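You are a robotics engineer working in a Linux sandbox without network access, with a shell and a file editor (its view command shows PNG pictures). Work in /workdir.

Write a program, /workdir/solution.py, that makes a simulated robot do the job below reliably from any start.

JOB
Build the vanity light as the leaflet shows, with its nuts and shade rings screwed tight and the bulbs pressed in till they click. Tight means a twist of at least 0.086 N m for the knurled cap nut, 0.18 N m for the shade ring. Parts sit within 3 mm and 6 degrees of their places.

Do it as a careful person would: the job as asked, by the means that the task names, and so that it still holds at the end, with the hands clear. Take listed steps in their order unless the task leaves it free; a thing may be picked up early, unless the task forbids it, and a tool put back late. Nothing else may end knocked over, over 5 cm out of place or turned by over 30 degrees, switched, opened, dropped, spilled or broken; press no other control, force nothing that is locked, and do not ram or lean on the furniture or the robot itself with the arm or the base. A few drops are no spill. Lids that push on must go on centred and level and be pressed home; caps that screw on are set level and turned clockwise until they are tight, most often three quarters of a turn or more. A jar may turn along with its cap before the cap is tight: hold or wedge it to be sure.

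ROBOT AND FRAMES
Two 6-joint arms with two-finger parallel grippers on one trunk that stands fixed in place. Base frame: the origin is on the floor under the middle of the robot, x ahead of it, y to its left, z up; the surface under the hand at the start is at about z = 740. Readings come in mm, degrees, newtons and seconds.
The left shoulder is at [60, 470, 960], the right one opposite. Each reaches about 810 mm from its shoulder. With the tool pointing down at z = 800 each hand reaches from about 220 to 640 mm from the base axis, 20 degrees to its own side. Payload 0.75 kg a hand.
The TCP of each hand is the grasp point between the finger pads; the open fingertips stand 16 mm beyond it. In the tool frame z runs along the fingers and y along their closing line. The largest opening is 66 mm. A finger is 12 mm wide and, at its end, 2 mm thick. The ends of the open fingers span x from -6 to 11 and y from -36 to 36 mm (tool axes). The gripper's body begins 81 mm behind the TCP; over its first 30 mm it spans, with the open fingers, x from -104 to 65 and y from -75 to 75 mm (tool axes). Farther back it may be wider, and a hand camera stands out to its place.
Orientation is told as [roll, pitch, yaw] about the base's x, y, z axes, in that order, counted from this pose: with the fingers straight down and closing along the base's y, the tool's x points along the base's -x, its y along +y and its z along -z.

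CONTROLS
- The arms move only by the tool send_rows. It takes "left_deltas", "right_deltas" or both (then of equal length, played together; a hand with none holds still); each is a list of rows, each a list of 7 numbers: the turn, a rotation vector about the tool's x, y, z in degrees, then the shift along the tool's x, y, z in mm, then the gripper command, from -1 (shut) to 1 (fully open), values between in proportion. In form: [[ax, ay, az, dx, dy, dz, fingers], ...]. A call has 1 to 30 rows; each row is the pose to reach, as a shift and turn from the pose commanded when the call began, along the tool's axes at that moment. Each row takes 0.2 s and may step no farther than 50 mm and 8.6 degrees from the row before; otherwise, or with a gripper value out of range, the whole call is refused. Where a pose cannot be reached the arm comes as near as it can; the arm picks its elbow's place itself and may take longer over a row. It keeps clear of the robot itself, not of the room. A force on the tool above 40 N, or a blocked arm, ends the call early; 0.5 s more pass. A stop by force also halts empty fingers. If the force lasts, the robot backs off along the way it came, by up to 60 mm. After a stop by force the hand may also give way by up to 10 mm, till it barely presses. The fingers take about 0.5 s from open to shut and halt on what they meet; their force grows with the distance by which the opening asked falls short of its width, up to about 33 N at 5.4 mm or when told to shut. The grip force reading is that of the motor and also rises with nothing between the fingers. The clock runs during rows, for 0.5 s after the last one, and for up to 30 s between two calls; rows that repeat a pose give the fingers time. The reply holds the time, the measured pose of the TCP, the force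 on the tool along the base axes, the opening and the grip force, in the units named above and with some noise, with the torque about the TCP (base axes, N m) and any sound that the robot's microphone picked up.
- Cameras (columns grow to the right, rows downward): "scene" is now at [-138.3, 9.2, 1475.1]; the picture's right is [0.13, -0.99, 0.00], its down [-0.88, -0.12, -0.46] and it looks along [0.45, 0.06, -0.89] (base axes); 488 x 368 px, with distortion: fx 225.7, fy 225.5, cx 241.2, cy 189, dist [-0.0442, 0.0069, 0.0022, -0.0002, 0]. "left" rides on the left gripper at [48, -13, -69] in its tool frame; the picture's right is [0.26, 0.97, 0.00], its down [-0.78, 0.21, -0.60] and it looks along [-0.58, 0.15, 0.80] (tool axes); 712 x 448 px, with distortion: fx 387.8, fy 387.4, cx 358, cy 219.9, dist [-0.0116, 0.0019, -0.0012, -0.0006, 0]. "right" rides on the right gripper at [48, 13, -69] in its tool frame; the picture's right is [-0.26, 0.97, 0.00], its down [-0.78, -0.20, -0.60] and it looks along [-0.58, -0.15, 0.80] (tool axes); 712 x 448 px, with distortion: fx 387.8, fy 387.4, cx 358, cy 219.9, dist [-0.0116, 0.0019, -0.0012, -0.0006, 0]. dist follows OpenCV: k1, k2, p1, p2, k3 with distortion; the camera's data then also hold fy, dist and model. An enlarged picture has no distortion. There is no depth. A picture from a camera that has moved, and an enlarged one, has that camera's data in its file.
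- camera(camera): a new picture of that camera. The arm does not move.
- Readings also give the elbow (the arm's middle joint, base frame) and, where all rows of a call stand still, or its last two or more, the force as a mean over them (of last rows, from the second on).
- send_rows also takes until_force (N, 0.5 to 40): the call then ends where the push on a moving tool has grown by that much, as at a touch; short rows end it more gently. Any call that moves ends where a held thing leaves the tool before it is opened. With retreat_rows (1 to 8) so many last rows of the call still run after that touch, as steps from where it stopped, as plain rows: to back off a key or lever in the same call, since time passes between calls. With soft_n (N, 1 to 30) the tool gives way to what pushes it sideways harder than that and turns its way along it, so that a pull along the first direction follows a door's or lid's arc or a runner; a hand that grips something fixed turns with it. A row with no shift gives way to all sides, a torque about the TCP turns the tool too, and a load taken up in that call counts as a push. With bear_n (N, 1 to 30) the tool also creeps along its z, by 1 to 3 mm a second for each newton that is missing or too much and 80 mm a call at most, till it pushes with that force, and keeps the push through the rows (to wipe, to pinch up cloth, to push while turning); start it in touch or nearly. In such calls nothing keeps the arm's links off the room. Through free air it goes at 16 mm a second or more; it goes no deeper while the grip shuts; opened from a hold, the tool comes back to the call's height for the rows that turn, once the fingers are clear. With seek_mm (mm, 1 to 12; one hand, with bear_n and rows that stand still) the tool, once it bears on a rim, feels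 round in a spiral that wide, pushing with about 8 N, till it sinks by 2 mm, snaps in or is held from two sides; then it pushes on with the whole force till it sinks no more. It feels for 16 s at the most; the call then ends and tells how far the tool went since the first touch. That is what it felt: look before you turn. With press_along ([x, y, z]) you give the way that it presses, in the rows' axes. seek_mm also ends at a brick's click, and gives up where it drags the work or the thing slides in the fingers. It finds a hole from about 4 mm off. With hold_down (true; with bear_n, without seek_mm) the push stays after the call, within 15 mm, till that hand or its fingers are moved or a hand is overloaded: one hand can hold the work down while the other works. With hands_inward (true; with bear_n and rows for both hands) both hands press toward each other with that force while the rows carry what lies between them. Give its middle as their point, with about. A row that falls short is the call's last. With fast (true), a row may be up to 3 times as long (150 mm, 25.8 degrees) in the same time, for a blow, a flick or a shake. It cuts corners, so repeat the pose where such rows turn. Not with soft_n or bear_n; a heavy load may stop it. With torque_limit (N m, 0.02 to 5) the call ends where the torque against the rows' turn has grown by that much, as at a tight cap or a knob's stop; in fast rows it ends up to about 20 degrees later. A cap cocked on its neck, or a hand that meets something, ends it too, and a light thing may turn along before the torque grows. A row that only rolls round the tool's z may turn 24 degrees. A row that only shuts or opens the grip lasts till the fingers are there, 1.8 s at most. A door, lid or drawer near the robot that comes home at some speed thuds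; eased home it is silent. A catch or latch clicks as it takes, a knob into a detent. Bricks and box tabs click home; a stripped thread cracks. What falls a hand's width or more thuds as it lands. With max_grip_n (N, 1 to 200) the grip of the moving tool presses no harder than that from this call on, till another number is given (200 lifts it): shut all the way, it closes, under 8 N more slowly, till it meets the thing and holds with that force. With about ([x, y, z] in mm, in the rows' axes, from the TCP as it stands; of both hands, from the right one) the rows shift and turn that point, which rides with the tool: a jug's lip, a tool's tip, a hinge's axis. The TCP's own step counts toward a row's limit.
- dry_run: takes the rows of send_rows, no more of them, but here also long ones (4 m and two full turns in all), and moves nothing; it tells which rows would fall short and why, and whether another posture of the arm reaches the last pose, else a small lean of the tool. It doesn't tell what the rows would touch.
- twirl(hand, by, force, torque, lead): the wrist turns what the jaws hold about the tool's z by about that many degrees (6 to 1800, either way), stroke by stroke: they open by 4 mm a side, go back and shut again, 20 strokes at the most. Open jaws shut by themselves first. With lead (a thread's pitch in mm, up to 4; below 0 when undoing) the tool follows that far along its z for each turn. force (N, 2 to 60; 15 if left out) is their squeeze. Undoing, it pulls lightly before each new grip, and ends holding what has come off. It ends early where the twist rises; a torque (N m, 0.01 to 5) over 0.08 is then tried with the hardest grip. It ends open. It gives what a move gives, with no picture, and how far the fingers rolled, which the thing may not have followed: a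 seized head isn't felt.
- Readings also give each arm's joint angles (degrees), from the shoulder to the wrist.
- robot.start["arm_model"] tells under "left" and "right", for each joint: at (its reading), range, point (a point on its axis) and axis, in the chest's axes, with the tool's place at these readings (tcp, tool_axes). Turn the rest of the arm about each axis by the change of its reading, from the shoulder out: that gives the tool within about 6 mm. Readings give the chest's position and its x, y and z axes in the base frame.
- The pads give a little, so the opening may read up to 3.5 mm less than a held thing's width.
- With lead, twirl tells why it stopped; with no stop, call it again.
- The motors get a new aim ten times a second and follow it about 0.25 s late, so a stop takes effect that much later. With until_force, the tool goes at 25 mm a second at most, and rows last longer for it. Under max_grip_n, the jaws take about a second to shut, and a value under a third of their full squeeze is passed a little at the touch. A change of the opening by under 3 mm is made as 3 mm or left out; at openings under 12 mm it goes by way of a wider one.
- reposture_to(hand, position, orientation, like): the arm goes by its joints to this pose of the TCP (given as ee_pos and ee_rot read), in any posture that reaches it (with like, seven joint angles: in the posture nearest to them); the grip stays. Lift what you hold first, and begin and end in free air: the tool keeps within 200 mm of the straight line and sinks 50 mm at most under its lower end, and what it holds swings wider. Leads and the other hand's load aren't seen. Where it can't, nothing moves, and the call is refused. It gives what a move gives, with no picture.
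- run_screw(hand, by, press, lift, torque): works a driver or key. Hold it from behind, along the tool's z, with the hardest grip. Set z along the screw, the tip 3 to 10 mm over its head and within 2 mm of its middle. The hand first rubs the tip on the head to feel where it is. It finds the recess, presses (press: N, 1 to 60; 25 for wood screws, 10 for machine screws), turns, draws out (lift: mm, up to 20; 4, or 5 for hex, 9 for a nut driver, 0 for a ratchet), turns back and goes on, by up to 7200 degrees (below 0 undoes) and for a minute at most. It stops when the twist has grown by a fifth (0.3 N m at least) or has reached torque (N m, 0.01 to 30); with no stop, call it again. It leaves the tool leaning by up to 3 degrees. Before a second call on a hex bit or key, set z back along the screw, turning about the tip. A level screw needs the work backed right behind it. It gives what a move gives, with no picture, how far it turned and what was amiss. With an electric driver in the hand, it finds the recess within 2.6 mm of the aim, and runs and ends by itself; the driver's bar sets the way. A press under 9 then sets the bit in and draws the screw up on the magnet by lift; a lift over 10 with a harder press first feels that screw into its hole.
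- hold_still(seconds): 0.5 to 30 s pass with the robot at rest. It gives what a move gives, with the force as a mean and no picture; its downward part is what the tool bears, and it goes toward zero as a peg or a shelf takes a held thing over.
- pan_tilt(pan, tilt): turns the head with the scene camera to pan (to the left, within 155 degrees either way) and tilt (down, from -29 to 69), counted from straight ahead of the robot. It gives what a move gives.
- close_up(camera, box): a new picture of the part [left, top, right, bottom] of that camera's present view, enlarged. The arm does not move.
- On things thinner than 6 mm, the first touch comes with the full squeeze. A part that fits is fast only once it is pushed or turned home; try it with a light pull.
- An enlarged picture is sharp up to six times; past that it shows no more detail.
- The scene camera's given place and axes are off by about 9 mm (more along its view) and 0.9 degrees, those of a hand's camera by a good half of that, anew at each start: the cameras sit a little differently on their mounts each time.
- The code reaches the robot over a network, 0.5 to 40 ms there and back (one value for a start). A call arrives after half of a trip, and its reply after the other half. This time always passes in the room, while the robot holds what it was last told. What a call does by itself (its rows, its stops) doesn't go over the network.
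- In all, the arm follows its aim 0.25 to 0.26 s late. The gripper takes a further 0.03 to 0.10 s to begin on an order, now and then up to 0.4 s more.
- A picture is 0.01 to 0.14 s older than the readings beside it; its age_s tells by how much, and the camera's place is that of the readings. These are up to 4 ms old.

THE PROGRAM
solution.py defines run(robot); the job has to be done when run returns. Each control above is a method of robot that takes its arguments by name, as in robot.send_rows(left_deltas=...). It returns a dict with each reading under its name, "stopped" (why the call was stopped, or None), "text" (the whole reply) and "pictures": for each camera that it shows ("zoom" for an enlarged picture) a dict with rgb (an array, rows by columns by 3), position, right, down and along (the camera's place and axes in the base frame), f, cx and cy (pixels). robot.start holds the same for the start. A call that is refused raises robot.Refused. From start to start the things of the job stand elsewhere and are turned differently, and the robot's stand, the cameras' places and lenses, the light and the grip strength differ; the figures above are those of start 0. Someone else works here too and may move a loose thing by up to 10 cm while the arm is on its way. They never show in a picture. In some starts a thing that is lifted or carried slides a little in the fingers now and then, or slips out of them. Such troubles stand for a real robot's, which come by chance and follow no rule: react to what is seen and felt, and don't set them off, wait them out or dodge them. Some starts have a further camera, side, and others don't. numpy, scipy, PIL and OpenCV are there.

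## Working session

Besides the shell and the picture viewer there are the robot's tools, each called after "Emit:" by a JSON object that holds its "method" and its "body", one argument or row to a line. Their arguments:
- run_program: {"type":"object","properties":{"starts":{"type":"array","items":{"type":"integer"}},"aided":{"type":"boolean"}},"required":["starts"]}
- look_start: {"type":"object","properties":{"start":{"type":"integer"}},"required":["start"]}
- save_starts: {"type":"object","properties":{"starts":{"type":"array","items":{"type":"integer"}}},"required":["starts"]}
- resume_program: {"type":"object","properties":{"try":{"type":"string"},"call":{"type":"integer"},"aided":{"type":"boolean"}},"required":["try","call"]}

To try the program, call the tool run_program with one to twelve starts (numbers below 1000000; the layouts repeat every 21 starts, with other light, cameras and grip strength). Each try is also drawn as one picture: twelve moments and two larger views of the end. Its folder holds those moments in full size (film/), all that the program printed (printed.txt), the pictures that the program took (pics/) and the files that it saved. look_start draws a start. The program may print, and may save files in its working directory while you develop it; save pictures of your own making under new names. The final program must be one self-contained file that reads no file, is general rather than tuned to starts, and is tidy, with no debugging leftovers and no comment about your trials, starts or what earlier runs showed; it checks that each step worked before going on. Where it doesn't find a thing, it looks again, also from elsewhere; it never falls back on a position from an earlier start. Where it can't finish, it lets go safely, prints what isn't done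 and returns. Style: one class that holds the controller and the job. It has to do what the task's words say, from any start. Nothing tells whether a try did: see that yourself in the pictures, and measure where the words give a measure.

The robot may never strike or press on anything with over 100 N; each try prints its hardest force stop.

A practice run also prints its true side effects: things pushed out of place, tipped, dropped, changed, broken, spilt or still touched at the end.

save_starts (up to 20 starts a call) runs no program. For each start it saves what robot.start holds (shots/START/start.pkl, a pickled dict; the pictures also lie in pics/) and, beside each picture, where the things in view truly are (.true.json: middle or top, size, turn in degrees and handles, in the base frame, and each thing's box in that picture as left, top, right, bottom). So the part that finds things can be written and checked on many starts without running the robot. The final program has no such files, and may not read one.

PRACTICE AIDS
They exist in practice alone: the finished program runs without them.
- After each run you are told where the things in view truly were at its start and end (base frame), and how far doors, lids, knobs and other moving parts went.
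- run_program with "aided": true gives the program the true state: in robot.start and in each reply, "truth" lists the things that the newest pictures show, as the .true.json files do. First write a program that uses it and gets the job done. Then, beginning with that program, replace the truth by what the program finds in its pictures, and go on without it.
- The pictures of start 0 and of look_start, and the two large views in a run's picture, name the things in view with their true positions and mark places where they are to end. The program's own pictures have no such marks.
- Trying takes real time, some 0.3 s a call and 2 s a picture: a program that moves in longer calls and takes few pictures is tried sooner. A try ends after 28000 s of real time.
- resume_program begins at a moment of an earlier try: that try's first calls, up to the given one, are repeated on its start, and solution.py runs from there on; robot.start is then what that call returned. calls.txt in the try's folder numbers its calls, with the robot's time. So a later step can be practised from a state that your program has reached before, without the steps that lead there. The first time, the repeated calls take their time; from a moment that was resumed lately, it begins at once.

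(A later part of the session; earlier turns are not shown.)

```bash
cd /workdir && wc -l src/* && ls
```

```text
      0 src/__pycache__
    110 src/arms.py
    233 src/job.py
    120 src/look.py
    159 src/plan.py
    189 src/survey.py
    134 src/things.py
    370 src/vision.py
    242 src/work.py
   1557 totalwc: src/__pycache__: Is a directory
```

```bash
cd /workdir && cat src/arms.py src/things.py src/job.py
```

```text
# ---------------------------------------------------------------- the arms

DOWN = np.diag([-1.0, 1.0, -1.0])
UPPER_ARM, ELBOW_OFFSET, FOREARM, HAND = 300.0, 60.0, 300.0, 199.7
LIMITS = np.radians([[-170, -100, 8, -120, 18, -170], [170, 68.5, 165, 120, 122, 170]])
REACH = 597.0
LEAST_STEP = np.radians([0.05, 0.15, 0.15, 0.05, 0.05, 0.1])
OPENING, FINGERTIP = 66.0, 16.0
# What is unknown about an arm: its joints' zeros, the place of its foot, and that of its fingers.
ARM_SPREAD = np.r_[np.radians([1.0, 1.0, 1.0, 2.5, 2.0, 2.0]), [5, 3, 1], np.radians([0.25] * 3),
                   [0.7, 0.4, 0.8], np.radians([0.3] * 3)]


def spins(axis, angles):
    """Rotations about x, y or z (0, 1, 2), for one angle or many."""
    i, j = (axis + 1) % 3, (axis + 2) % 3
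    R = np.zeros(np.shape(angles) + (3, 3))
    R[..., axis, axis] = 1
    R[..., i, i] = R[..., j, j] = np.cos(angles)
    R[..., j, i] = np.sin(angles)
    R[..., i, j] = -R[..., j, i]
    return R


def forward(q):
    """The tool's pose, counted from the shoulder, for one set of joint angles or many."""
    upper = spins(2, q[..., 0]) @ spins(1, q[..., 1])
    fore = upper @ spins(1, q[..., 2])
    T = np.tile(np.eye(4), q.shape[:-1] + (1, 1))
    T[..., :3, :3] = fore @ spins(2, q[..., 3]) @ spins(1, q[..., 4]) @ spins(2, q[..., 5])
    T[..., :3, 3] = upper @ [ELBOW_OFFSET, 0, UPPER_ARM] + FOREARM * fore[..., 2] + HAND * T[..., :3, 2]
    return T


def jacobian(q):
    """How the tool shifts and turns with each joint."""
    frames, R = [], np.eye(3)
    for axis, angle in zip((2, 1, 1, 2, 1, 2), q):
        R = R @ spins(axis, angle)
        frames.append(R)
    elbow = frames[1] @ [ELBOW_OFFSET, 0, UPPER_ARM]
    wrist = elbow + frames[2][:, 2] * FOREARM
    axes = np.array([frame[:, axis] for frame, axis in zip(frames, (2, 1, 1, 2, 1, 2))])
    levers = wrist + R[:, 2] * HAND - np.array([0 * wrist, 0 * wrist, elbow, wrist, wrist, wrist])
    return np.vstack([np.cross(axes, levers).T, axes.T])


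def backward(T):
    """The joint angles for one tool pose or many, and the wrist's distance from the shoulder."""
    wrist = T[..., :3, 3] - HAND * T[..., :3, 2]
    distance = np.linalg.norm(wrist, axis=-1)
    upper, lean = math.hypot(UPPER_ARM, ELBOW_OFFSET), math.atan2(ELBOW_OFFSET, UPPER_ARM)
    bend = np.arccos(np.clip((distance ** 2 - upper ** 2 - FOREARM ** 2) / (2 * upper * FOREARM), -1, 0.995))
    waist = np.arctan2(wrist[..., 1], wrist[..., 0])
    shoulder = np.arccos(wrist[..., 2] / distance) - np.arctan2(FOREARM * np.sin(bend), upper + FOREARM * np.cos(bend))
    R = np.swapaxes(spins(2, waist) @ spins(1, shoulder + bend), -1, -2) @ T[..., :3, :3]
    return np.stack([waist, shoulder - lean, bend + lean, np.arctan2(R[..., 1, 2], R[..., 0, 2]),
                     np.arccos(np.clip(R[..., 2, 2], -1, 1)), np.arctan2(R[..., 2, 1], -R[..., 2, 0])], -1), distance


def friction(q):
    """How far each joint's command leads it while it turns down (first row) or up (second row)."""
    reach = np.hypot(*forward(q)[:2, 3]) / 460
    return np.radians([[-0.17, -0.25 - 2.2 * reach, -0.8, -0.2, -0.35, -0.25], [0.17, -0.35 * reach, 0.2, 0.2, 0.28, 0.25]])


def camera_mount(side):
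    """The hand camera's pose in the tool's frame, as drawn."""
    along = unit([-0.5777, 0.153 * side, 0.8018])
    right = unit(np.cross(along, UP))
    return pose([48, -13 * side, -69], np.c_[right, np.cross(along, right), along])


def fingers(gap, grown=0.0):
    """The ends of both fingers as solids in the tool's frame."""
    solids = []
    for side in (-1, 1):
        corners = [(x + grown * np.sign(x - 4), side * (gap / 2 + y), z)
                   for z, xs, ys in ((16.0 + grown, (9.2, -0.8), (-grown, 1.65 + grown)),
                                     (-29.0, (18.2, -16.5), (4.4 - grown, 21.6 + grown))) for y in ys for x in xs]
        solids.append(hull(corners, [(0, 1), (2, 6), (1, 5), (0, 4), (0, 2)]))
    return solids


def finger_screens(gap):
    """Solids that cover all of the fingers that the hand's camera sees."""
    roots = [hull([(x, side * (gap / 2 + y), z) for y in (3.5, 26)
                   for x, z in ((19, -29), (-18, -29), (32, -45), (32, -70), (-33, -70))]) for side in (-1, 1)]
    return fingers(gap, 0.8) + roots


def finger_points(gap):
    """Points along the edges of both fingers, in the tool's frame."""
    tip, knuckle, root = ([(x, gap / 2 + y, z) for x in xs for y in ys] for xs, ys, z in (
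        ((-0.8, 9.2), (0, 1.65), 16), ((-16.5, 18.2), (4.4, 21.6), -29), ((-33, 32), (4.4, 26), -70)))
    points = np.r_[np.linspace(tip, knuckle, 6), np.linspace(knuckle, root, 3)[1:]].reshape(-1, 3)
    return np.r_[points, points * [1, -1, 1]]


def box_points(xs, ys, zs, step):
    """A grid of points that fills a box."""
    spans = [np.linspace(low, high, math.ceil((high - low) / step) + 1) for low, high in (xs, ys, zs)]
    return np.stack(np.meshgrid(*spans, indexing="ij"), -1).reshape(-1, 3)


# The finger rail, the camera, the motor's housing and the wrist.
BODY = np.r_[box_points((-22, 22), (-75, 75), (-106, -81), 25), box_points((38, 63), (-24, 24), (-113, -63), 25),
             box_points((-104, -54), (-25, 25), (-148, -98), 25), box_points((-35, 35), (-35, 35), (-200, -130), 35)]


# ---------------------------------------------------------------- the things (each from the middle of its foot)

def arc(radius, height, middle, first, count):
    return [(radius * math.cos(a), middle + height * math.sin(a)) for a in np.radians(np.linspace(first, 90, count))]


def tube(outer, inner, height):
    return lathe([(inner, 0), (outer, 0), (outer, height), (inner, height)], [0, 1, 2, 3], [1])


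TABLE, MAT = 740.0, 749.0
SOCKETS, STUDS = (-140.0, 0.0, 140.0), (-70.0, 70.0)
SOCKET_TOP, STUD_TOP, BAR_TOP = 80.0, 49.5, 38.0
SOCKET = lathe([(0, 33.8), (16, 33.8), (16, 78), (14.2, 80), (11.8, 80), (10.4, 78.4), (10.4, 68.2), (0, 68.2)], [1, 2, 5, 6], [1])
STUD = lathe([(0, 33.8), (2.4, 33.8), (2.4, 48.5), (0, 48.5)], [2], [1])
WOOD, PLATE = block(447.3, 98.5, 0, 15.5), block(398, 46.4, 15.5, 33.8)
FIXTURE = ([(WOOD, pose()), (PLATE, pose())] + [(SOCKET, pose([0, y, 0])) for y in SOCKETS]
           + [(STUD, pose([0, y, 0])) for y in STUDS])
GLOBE = 51.6
SHAPES = {
    "bar": block(410, 56, 0, 22, holes=[(y, 17.0) for y in SOCKETS] + [(y, 3.6) for y in STUDS]),
    "nut": lathe([(0, 0), (8.85, 0)] + arc(8.85, 6.5, 13.5, 0, 8), [1, 2], range(1, 9)),
    "cup": lathe([(16.5, 0), (23, 0), (26.9, 6), (26.9, 17.5), (16.5, 17.5)], [0, 2, 3, 4], [2]),
    "gasket": lathe([(16.7, 0), (25.1, 0), (25.1, 4), (16.7, 4)], [1, 2, 3], [1]),
    "shade": lathe([(17, 0), (30, 0), (42, 6), (51.7, 14), (58.8, 24), (61.4, 33.8), (58.5, 33.8), (55.8, 24), (48.2, 15),
                    (39, 8), (29, 4.4), (17, 4.4)], [0, 5, 11], [2, 3, 4]),
    "ring": tube(22.7, 17.6, 19.6),
    "bulb": lathe([(0, 0), (8.5, 0), (10, 1.5), (10, 12), (13.5, 12), (13.7, 23.7)] + arc(22.5, 22.5, GLOBE, -46.5, 15),
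                  [1, 4, 6], [2, 4, 5], [(GLOBE, 22.5)]),
}
BALL = lathe(arc(22.5, 22.5, GLOBE, -90, 13), [], [], [(GLOBE, 22.5)])
STAND = tube(17.5, 11.5, 14)
PEG = tube(16.2, 0.1, 12)


def skin(shape, step):
    """Points on a shape's surface, or for a box on its top and bottom."""
    if shape.kind == "block":
        low, high = shape.lines.min((0, 1)), shape.lines.max((0, 1))
        return np.concatenate([box_points((low[0], high[0]), (low[1], high[1]), (z, z), step) for z in (low[2], high[2])])
    profile = np.concatenate([np.linspace(p, p + d, math.ceil(np.linalg.norm(d) / step), endpoint=False)
                              for p, d in zip(shape.P, shape.D)])
    return np.concatenate([circle(r, step)[0] * r + UP * z for r, z in profile])


def across(height, pitches, pad=(3.0, FINGERTIP), cost=0.0):
    """Grips across a round part. The point pad (x, z) of the fingers comes to lie at that height of its axis;
    a pitch above zero leans the tool so that its camera is on top."""
    return [Record(T=pose(UP * height, spins(1, math.radians(pitch)) @ DOWN) @ pose([-pad[0], 0, -pad[1]]), cost=cost)
            for pitch in pitches]


def by_wall(radius, height, lean, cost):
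    """Grips on the wall of a dish, from outside, with the camera to either side."""
    return [Record(T=pose([radius, 0, height], spins(1, math.radians(lean)) @ spins(2, side * math.pi / 2) @ DOWN)
                   @ pose([-4, 0, -FINGERTIP]), cost=cost) for side in (1, -1)]


PITCHES = (0, 10, -10, 20, -20, 28, -28, 35, -35, 42, -42, 48, -48)
# In the leaflet's order. posts: where along the fixture the parts go. entry, rest, seat: the heights of a part's
# foot where it meets its post, where it is let go, and where it ends. opening, width, least: the fingers' gap
# on the way to a part, on it, and below which it is gone.
KINDS = {
    "bar": Record(posts=(0.0,), entry=59.5, rest=16.0, seat=16.0, opening=66, width=55.5, least=50,
                  grips=[Record(T=pose(UP * 22, spins(2, math.pi / 2) @ DOWN), cost=0.0)]),
    "nut": Record(posts=STUDS, entry=STUD_TOP, rest=41.0, seat=BAR_TOP, opening=32, width=17.0, least=12,
                  grips=across(5, PITCHES) + across(10, PITCHES, cost=1.5)),
    "cup": Record(posts=SOCKETS, entry=SOCKET_TOP, rest=BAR_TOP, seat=BAR_TOP, opening=66, width=52.5, least=44, grips=across(9, PITCHES)),
    "gasket": Record(posts=SOCKETS, entry=SOCKET_TOP, rest=62.0, seat=55.5, opening=63, width=49.5, least=0,
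                     grips=across(2, PITCHES, pad=(3, 12)) + across(0.5, PITCHES[:5], cost=2.5)),
    "shade": Record(posts=SOCKETS, entry=SOCKET_TOP, rest=59.5, seat=59.5, opening=20, width=3.6, least=1.0,
                    grips=by_wall(57.3, 23.7, 18, 0.0) + by_wall(55.2, 21.0, 30, 2.0)),
    "ring": Record(posts=SOCKETS, entry=SOCKET_TOP, rest=71.0, seat=64.0, opening=59, width=44.3, least=38, grips=across(8, PITCHES)),
    "bulb": Record(posts=SOCKETS, entry=SOCKET_TOP, rest=71.0, seat=68.2, opening=58, width=44.0, least=38,
                   grips=across(GLOBE, (0, -10, -20, -30, -37, -44, -51, -58, -65), pad=(3, 8))
                   + across(GLOBE, (30, 40, 50, 60), pad=(3, 8), cost=6.0)),
}
# grip: the fingertips' height above the foot. lead: how far a stroke takes the part down. squeeze in N, torque in N m.
THREADS = {"nut": Record(grip=5.0, lead=1.5, squeeze=15, torque=0.09), "ring": Record(grip=7.0, lead=2.3, squeeze=15, torque=0.18)}
# The ranges of lightness and yellowness that colour_of() gives for each kind.
COLOURS = {"bar": ((-0.6, 0.6), (0.1, 0.7)), "nut": ((-0.75, -0.05), (0, 0.85)), "cup": ((-0.7, 0.45), (0, 0.78)),
           "gasket": ((-1.4, -0.25), (-0.1, 0.65)), "shade": ((0, 0.8), (-0.1, 0.35)), "ring": ((-0.8, 0.3), (0.7, 1.9)),
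           "bulb": ((-0.25, 0.7), (0, 0.5))}
# The mat and what is fixed on it, from the fixture's place at the start. The leaflet stands behind the mat.
MAT_SIDES, LEAFLET_SIDES, TABLE_SIDES = ((-160, 180), (-475, 475)), ((240, 400), (-270, 270)), ((-205, 330), (-700, 700))
ON_MAT = [(STAND, pose([x, 440, 0])) for x in (-75, 10, 95)] + [(PEG, pose([130, y, 0])) for y in (45, 125, 205)]
MAP_CORNER, MAP_SIZE, CELL = np.array([100, -800]), (420, 950), 2.0
SHADES_ON = [Record(kind="shade", T=pose([0, y, KINDS["shade"].seat]), slot=True) for y in SOCKETS]
STAND_OFF, RELAY_COST = 60.0, 8.0
TILES = ((0, 0, 364, 229), (348, 0, 712, 229), (174, 200, 538, 429))


def cells(X):
    """The cells of the height map that points lie over."""
    return tuple(np.clip(((X[..., k] - MAP_CORNER[k]) / CELL).astype(int), 0, MAP_SIZE[k] - 1) for k in (0, 1))


def overlap(heights, poses, points):
    """For each pose, how deep the lowest of the points that it carries lies in a height map."""
    X = points @ np.swapaxes(poses[..., :3, :3], -1, -2) + poses[..., None, :3, 3]
    return (heights[cells(X)] - X[..., 2]).max(-1)


def inside(X, sides, margin=0.0):
    (x0, x1), (y0, y1) = sides
    return (X[..., 0] > x0 - margin) & (X[..., 0] < x1 + margin) & (X[..., 1] > y0 - margin) & (X[..., 1] < y1 + margin)


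def lying(kind, place, heading):
    """The pose of a nut, or of a bulb, that lies on its side over a place with its top toward heading."""
    shape, over = SHAPES[kind], BALL if kind == "bulb" else SHAPES[kind]
    R = spins(2, heading) @ spins(1, math.radians(77 if kind == "bulb" else 90))
    low = (shape.P[:, 1] * R[2, 2] - shape.P[:, 0] * abs(R[2, 0])).min()
    return pose(place - R @ over.middle * [1, 1, 0] - UP * low, R)


def colour_of(view, shape, T, screens):
    """A solid's lightness against what is round it, its yellowness, and the lightness of what is round it
    against the bright parts of the picture, all as logarithms."""
    eye = view.T[:3, 3]
    X = carry(T, skin(shape, shape.size / 5))
    X = X + 0.8 * unit(eye - X)
    around = carry(T, shape.middle) + circle(shape.size, 3)[0] @ view.T[:3, :3].T * (1.15 * shape.size + 4)
    colours = []
    for points, solids in ((X, [(shape, T)] + screens), (around, view.screens)):
        uv = project(view, points)
        keep = (uv > 0).all(1) & (uv < view.size - 1).all(1)
        for solid, P in solids:
            keep[keep] = ~hides(solid, carry(inverse(P), points[keep]), carry(inverse(P), eye))
        colours.append(np.median(sample(view.image, uv[keep]), 0) if keep.any() else np.zeros(3))
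    own, ground = colours
    return np.array([own[1] - ground[1], own[0] - own[2], ground[1] - np.percentile(view.image[::8, ::8, 1], 85)])


class Hitch(Exception):
    """A step went wrong and has to be tried again."""


class VanityLight:
    """Builds the vanity light. Poses are in the base frame, as the calibrated arms know it."""

    def __init__(self, robot):
        self.robot = robot
        self.arms = [self.new_arm("left", 1), self.new_arm("right", -1)]
        self.take_readings(robot.start)
        self.fixture = self.mat = None
        self.doubt = np.diag(np.r_[ARM_SPREAD, ARM_SPREAD, 100, 100, 0.3] ** 2)
        self.parts, self.phantoms, self.last_seen = [], [], {}
        self.slots = [Record(kind=kind, y=y, part=None, done=False) for kind in KINDS for y in KINDS[kind].posts]

    # ------------------------------------------------------------ where the arms are

    def new_arm(self, name, side):
        start = self.robot.start
        shoulder = np.array(start["arm_model"][name]["point"][1]) + np.round(start["chest position"])
        arm = Record(name=name, side=side, shoulder=shoulder, error=np.zeros(18), mount=camera_mount(side),
                     lead=np.zeros((2, 6)), way=np.ones(6, int), aim=None, sure=False, opening=OPENING,
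                     held=None, parked=False)
        view = view_of(start["pictures"][name])
        arm.told_mount = inverse(self.told_pose(arm, start)) @ view.T
        arm.lens = Record(f=view.f, c=view.c, dist=view.dist, size=view.size)
        return arm

    @staticmethod
    def told_pose(arm, reply):
        R = Rotation.from_euler("xyz", reply[arm.name + "_ee_rot"], degrees=True).as_matrix()
        return pose(reply[arm.name + "_ee_pos"], R @ DOWN)

    def take_readings(self, reply):
        self.reply = reply
        for arm in self.arms:
            arm.q = backward(shifted(self.told_pose(arm, reply), -arm.shoulder))[0]
            arm.gap = reply[arm.name + "_finger_gap"]
            if reply["stopped"] or arm.aim is None:
                arm.aim, arm.sure = arm.q, False

    @staticmethod
    def tool(arm, q=None):
        """The pose of the fingers at the joint readings q (one set or many), or at the present ones."""
        e = arm.error
        return pose(arm.shoulder + e[6:9], turn(e[9:12])) @ forward((arm.q if q is None else q) + e[:6]) @ moved(pose(), e[12:])

    @staticmethod
    def joints(arm, T):
        """The inverse of tool(), with the wrist's distance from the shoulder."""
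        e = arm.error
        q, distance = backward(inverse(pose(arm.shoulder + e[6:9], turn(e[9:12]))) @ T @ inverse(moved(pose(), e[12:])))
        return q - e[:6], distance

    def sighting_model(self, view):
        """How the fixture, as a view shows it, moves with the unknowns (both arms' errors, the fixture's place),
        and the scatter that they do not explain."""
        arm, p = view.arm, view.tool[:3, 3]
        first, out = 18 * (arm.side < 0), lever(self.fixture[:3, 3] - p)
        J = np.zeros((6, 39))
        J[:, first:first + 18] = out @ np.hstack([jacobian(view.q + arm.error[:6]), lever(p - arm.shoulder),
                                                  np.kron(np.eye(2), view.tool[:3, :3])])
        J[[0, 1, 5], [36, 37, 38]] = -1
        return J, out @ spread_of([0.35, 0.35, 0.7], 0.15) @ out.T

    def unsettle_fixture(self, shift, degrees):
        """The fixture stands loose; after a touch its place is less sure."""
        self.doubt[36:, 36:] += np.diag([shift, shift, math.radians(degrees)]) ** 2

    def calibrate(self, view, fit):
        """An iterated Kalman step: corrects the arm's errors and the fixture's place by a fit of the fixture."""
        seen, total, blur = inverse(view.tool) @ fit.T, np.zeros(39), 2 * np.linalg.inv(fit.information + 1e-6 * np.eye(6))
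        self.doubt[:36, :36] += np.diag(np.kron([view.arm.side > 0, view.arm.side < 0], 0.03 * ARM_SPREAD) ** 2)
        J, scatter = self.sighting_model(view)
        miss = difference(self.fixture, fit.T)
        surprise = miss @ np.linalg.solve(J @ self.doubt @ J.T + scatter + blur, miss)
        if surprise > 25:
            self.unsettle_fixture(max(5.0, np.linalg.norm(miss[:2])), max(1.0, abs(math.degrees(miss[5]))))
        told = difference(fit.T @ inverse(self.fixture) @ view.tool, view.tool) * D6  #dbg
        for _ in range(3):
            J, scatter = self.sighting_model(view)
            gain = self.doubt @ J.T @ np.linalg.inv(J @ self.doubt @ J.T + scatter + blur)
            step = gain @ (difference(self.fixture, view.tool @ seen) + J @ total) - total
            total += step
            for k, arm in enumerate(self.arms):
                arm.error = arm.error + step[18 * k:18 * k + 18]
            self.fixture = moved(self.fixture, np.r_[step[36:38], 0, 0, 0, step[38]])
            self.placed(view)
        self.doubt -= gain @ J @ self.doubt
        self.doubt = (self.doubt + self.doubt.T) / 2
        self.note('    calib %.2f n%d chi %.0f' % (fit.score, fit.count, surprise), told, 'fixture', total[36:] * [1, 1, 57.3])  #dbg

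    # ------------------------------------------------------------ moving

    def lead(self, arm, q):
        """How far the joints' commands must lead them, going the way that they last went."""
        return (friction(q) + arm.lead)[arm.way, range(6)]

    def jump(self, arm, T):
        """Goes to T by the joints. From then on the commanded pose is known, which rows count from."""
        q = self.joints(arm, T)[0]
        arm.way = (q > arm.q).astype(int)
        arm.aim, arm.sure = q + self.lead(arm, q), True
        aim = shifted(forward(arm.aim), arm.shoulder)
        angles = Rotation.from_matrix(aim[:3, :3] @ DOWN).as_euler("xyz", degrees=True)
        self.take_readings(self.robot.reposture_to(hand=arm.name, position=aim[:3, 3].tolist(), orientation=angles.tolist()))

    def rows_for(self, arm, path):
        """Rows that carry the soft joints along a path of (joint readings, opening) in spite of their friction."""
        back, last, rows = inverse(forward(arm.aim)), arm.q, []
        arm.asked = np.zeros(6, bool)
        for q, opening in path:
            if q is not None:
                go = abs(q - last) > np.where((q > last) == arm.way, 0.3, 1) * LEAST_STEP
                arm.way = np.where(go, q > last, arm.way)
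                arm.aim = np.where(go, q + self.lead(arm, q), arm.aim)
                arm.asked |= go
                last = np.where(go, q, last)
            T, arm.opening = back @ forward(arm.aim), arm.opening if opening is None else opening
            rows.append(np.r_[np.degrees(rotvec(T)), T[:3, 3], 2 * arm.opening / OPENING - 1])
        return rows

    def follow(self, *moves, free=True, **options):
        """Plays paths, given as pairs of arm and path, together. A move through free air must run to its end,
        and teaches the joints' friction."""
        length = max(len(path) for _, path in moves)
        for first in range(0, length, 30):
            rows = {arm.name + "_deltas": np.array(self.rows_for(arm, (path + [(None, None)] * length)[first:min(first + 30, length)]))
                    for arm, path in moves}
            pace = {"fast": True} if any(map(too_long, rows.values())) else {}
            self.take_readings(self.robot.send_rows(**{k: v.tolist() for k, v in rows.items()}, **pace, **options))
            self.feel_loads()
            if self.reply["stopped"]:
                if free:
                    raise Hitch("a move was stopped: " + self.reply["stopped"])
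                return
        for arm, _ in moves:
            if free and arm.sure and self.joints(arm, self.tool(arm))[1] < 550:
                surprise = np.clip(arm.aim - arm.q - self.lead(arm, arm.q), -0.006, 0.006)
                arm.lead[arm.way, range(6)] += 0.15 * surprise * arm.asked

    def feel_loads(self):
        for arm in self.arms:
            if arm.held and (arm.gap < KINDS[arm.held.part.kind].least or "left the tool" in (self.reply["stopped"] or "")):
                part = arm.held.part
                part.T, arm.held = self.pose_of(part), None
                self.forget(part)
                raise Hitch(f"the {part.kind} slipped out of the fingers")

    def paced(self, arm, joints, pace=1.0, ease=True):
        """A path of evenly paced rows along a chain of joint readings, easing out at its end."""
        T = self.tool(arm, joints)
        turns = Rotation.from_matrix(np.swapaxes(T[:-1, :3, :3], 1, 2) @ T[1:, :3, :3]).magnitude()
        times = np.max([np.linalg.norm(np.diff(T[:, :3, 3], axis=0), axis=1) / 60, turns / 0.33,
                        abs(np.diff(joints, axis=0)).max(1) / 0.4], 0) / pace
        times = np.r_[0, np.cumsum(times + 1e-6)]
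        end = times[-1] - ease * min(0.2, 0.3 * times[-1])
        at = np.r_[np.linspace(0, end, math.ceil(end) + 1)[1:], [times[-1]] * ease]
        return [(q, None) for q in np.transpose([np.interp(at, times, angles) for angles in joints.T])]

    def straight(self, arm, *poses, pace=1.0, ease=True):
        """A path in straight lines through poses. A first row takes up the joints' slack, so that the tool
        sets out the right way."""
        poses = [self.tool(arm)] + list(poses)
        chain = [moved(a, difference(b, a) * t) for a, b in zip(poses, poses[1:]) for t in (0.25, 0.5, 0.75, 1)]
        joints = self.joints(arm, np.array(poses[:1] + chain))[0]
        slack = np.clip(joints[1] - arm.q, -1.1 * LEAST_STEP, 1.1 * LEAST_STEP)
        turns_back = (slack[1] > 0) != arm.way[1]
        return [(arm.q + slack, None)] * int(turns_back) + self.paced(arm, joints, pace, ease)

    def go(self, arm, *poses, pace=1.0, **options):
        self.follow((arm, self.straight(arm, *poses, pace=pace)), **options)

    def grip(self, arm, opening, **options):
        self.follow((arm, [(None, opening)]), **options)

    def raised(self, arm, T, height):
        """The joints for T raised by that much, and drawn in if it would be out of reach."""
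        wrist = T[:3, 3] - HAND * T[:3, 2] + UP * height - arm.shoulder
        shift = UP * height - unit(wrist) * max(np.linalg.norm(wrist) - 585, 0) * (height > 0)
        return np.clip(self.joints(arm, shifted(T, shift))[0], *LIMITS) if height else self.joints(arm, T)[0]

    def fly(self, arm, T, opening=None):
        """Goes to T in an arc that keeps the hand and its load clear of everything."""
        for other in self.arms:
            if other is not arm and not other.parked:
                other.parked = arm.parked = True
                self.fly(other, self.parking(other))
                other.parked = True
        arm.parked = False
        points = np.r_[BODY, finger_points(max(arm.gap, opening or 0))]
        if arm.held:
            points = np.r_[points, carry(arm.held.T, skin(SHAPES[arm.held.part.kind], 14))]
        ground, heights = self.relief(self.standing()).wide, (0, 30, 60, 100, 160)
        ups, downs = ([self.raised(arm, P, height) for height in heights] for P in (self.tool(arm), T))
        ways = self.tool(arm, np.linspace(np.array(ups)[:, None], np.array(downs)[None], 18))
        want = np.maximum(overlap(ground, ways, points) + 25, 0)
        cost = want.max(0) + want.mean(0) + 0.04 * np.add.outer(heights, heights)
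        up, down = np.unravel_index(np.argmin(cost), cost.shape)
        stops = [arm.q, ups[up], downs[down], downs[0]]
        legs = self.paced(arm, np.concatenate([np.linspace(a, b, 6) for a, b in zip(stops, stops[1:])]))
        path = [(q, opening) for q, _ in legs]
        if not arm.sure:
            self.follow((arm, path[:-1] or [(None, opening)]))
            self.jump(arm, T)
        else:
            self.follow((arm, path))

    @staticmethod
    def parking(arm):
        return pose(arm.shoulder + [290, 0, 20], DOWN)

    def settle(self, arm, goal, point, within, tries=3):
        """Brings a point of the tool's frame to where it lies at the pose goal, most exactly in the level.
        The wrist does the fine part. Returns how far off the point still is in the level."""
        for attempt in range(tries + 1):
            T = self.tool(arm)
            miss = difference(goal @ pose(point), T @ pose(point))
            off = np.linalg.norm(miss[:2])
            self.note('    settle', miss * D6)  #dbg
            if off < within * (1 + 0.15 * attempt) and abs(miss[2]) < 2.8 or attempt == tries:
                return off
            J = lever(T[:3, :3] @ point) @ jacobian(arm.q + arm.error[:6])
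            weight = 1 / np.array([0.1, 0.1, 1.3, 0.012, 0.012, 0.012])
            for joints in ([3, 4], [0, 4], [3, 4, 5], [0, 3, 4, 5], [0, 1, 3, 4, 5], [0, 2, 3, 4, 5], [0, 1, 2, 3, 4, 5]):
                step = np.zeros(6)
                step[joints] = np.linalg.lstsq(weight[:, None] * J[:, joints], weight * miss, rcond=None)[0]
                if np.linalg.norm(weight * (miss - J @ step)) < 1.8:
                    break
            self.follow((arm, [(arm.q + step, None)]))
```

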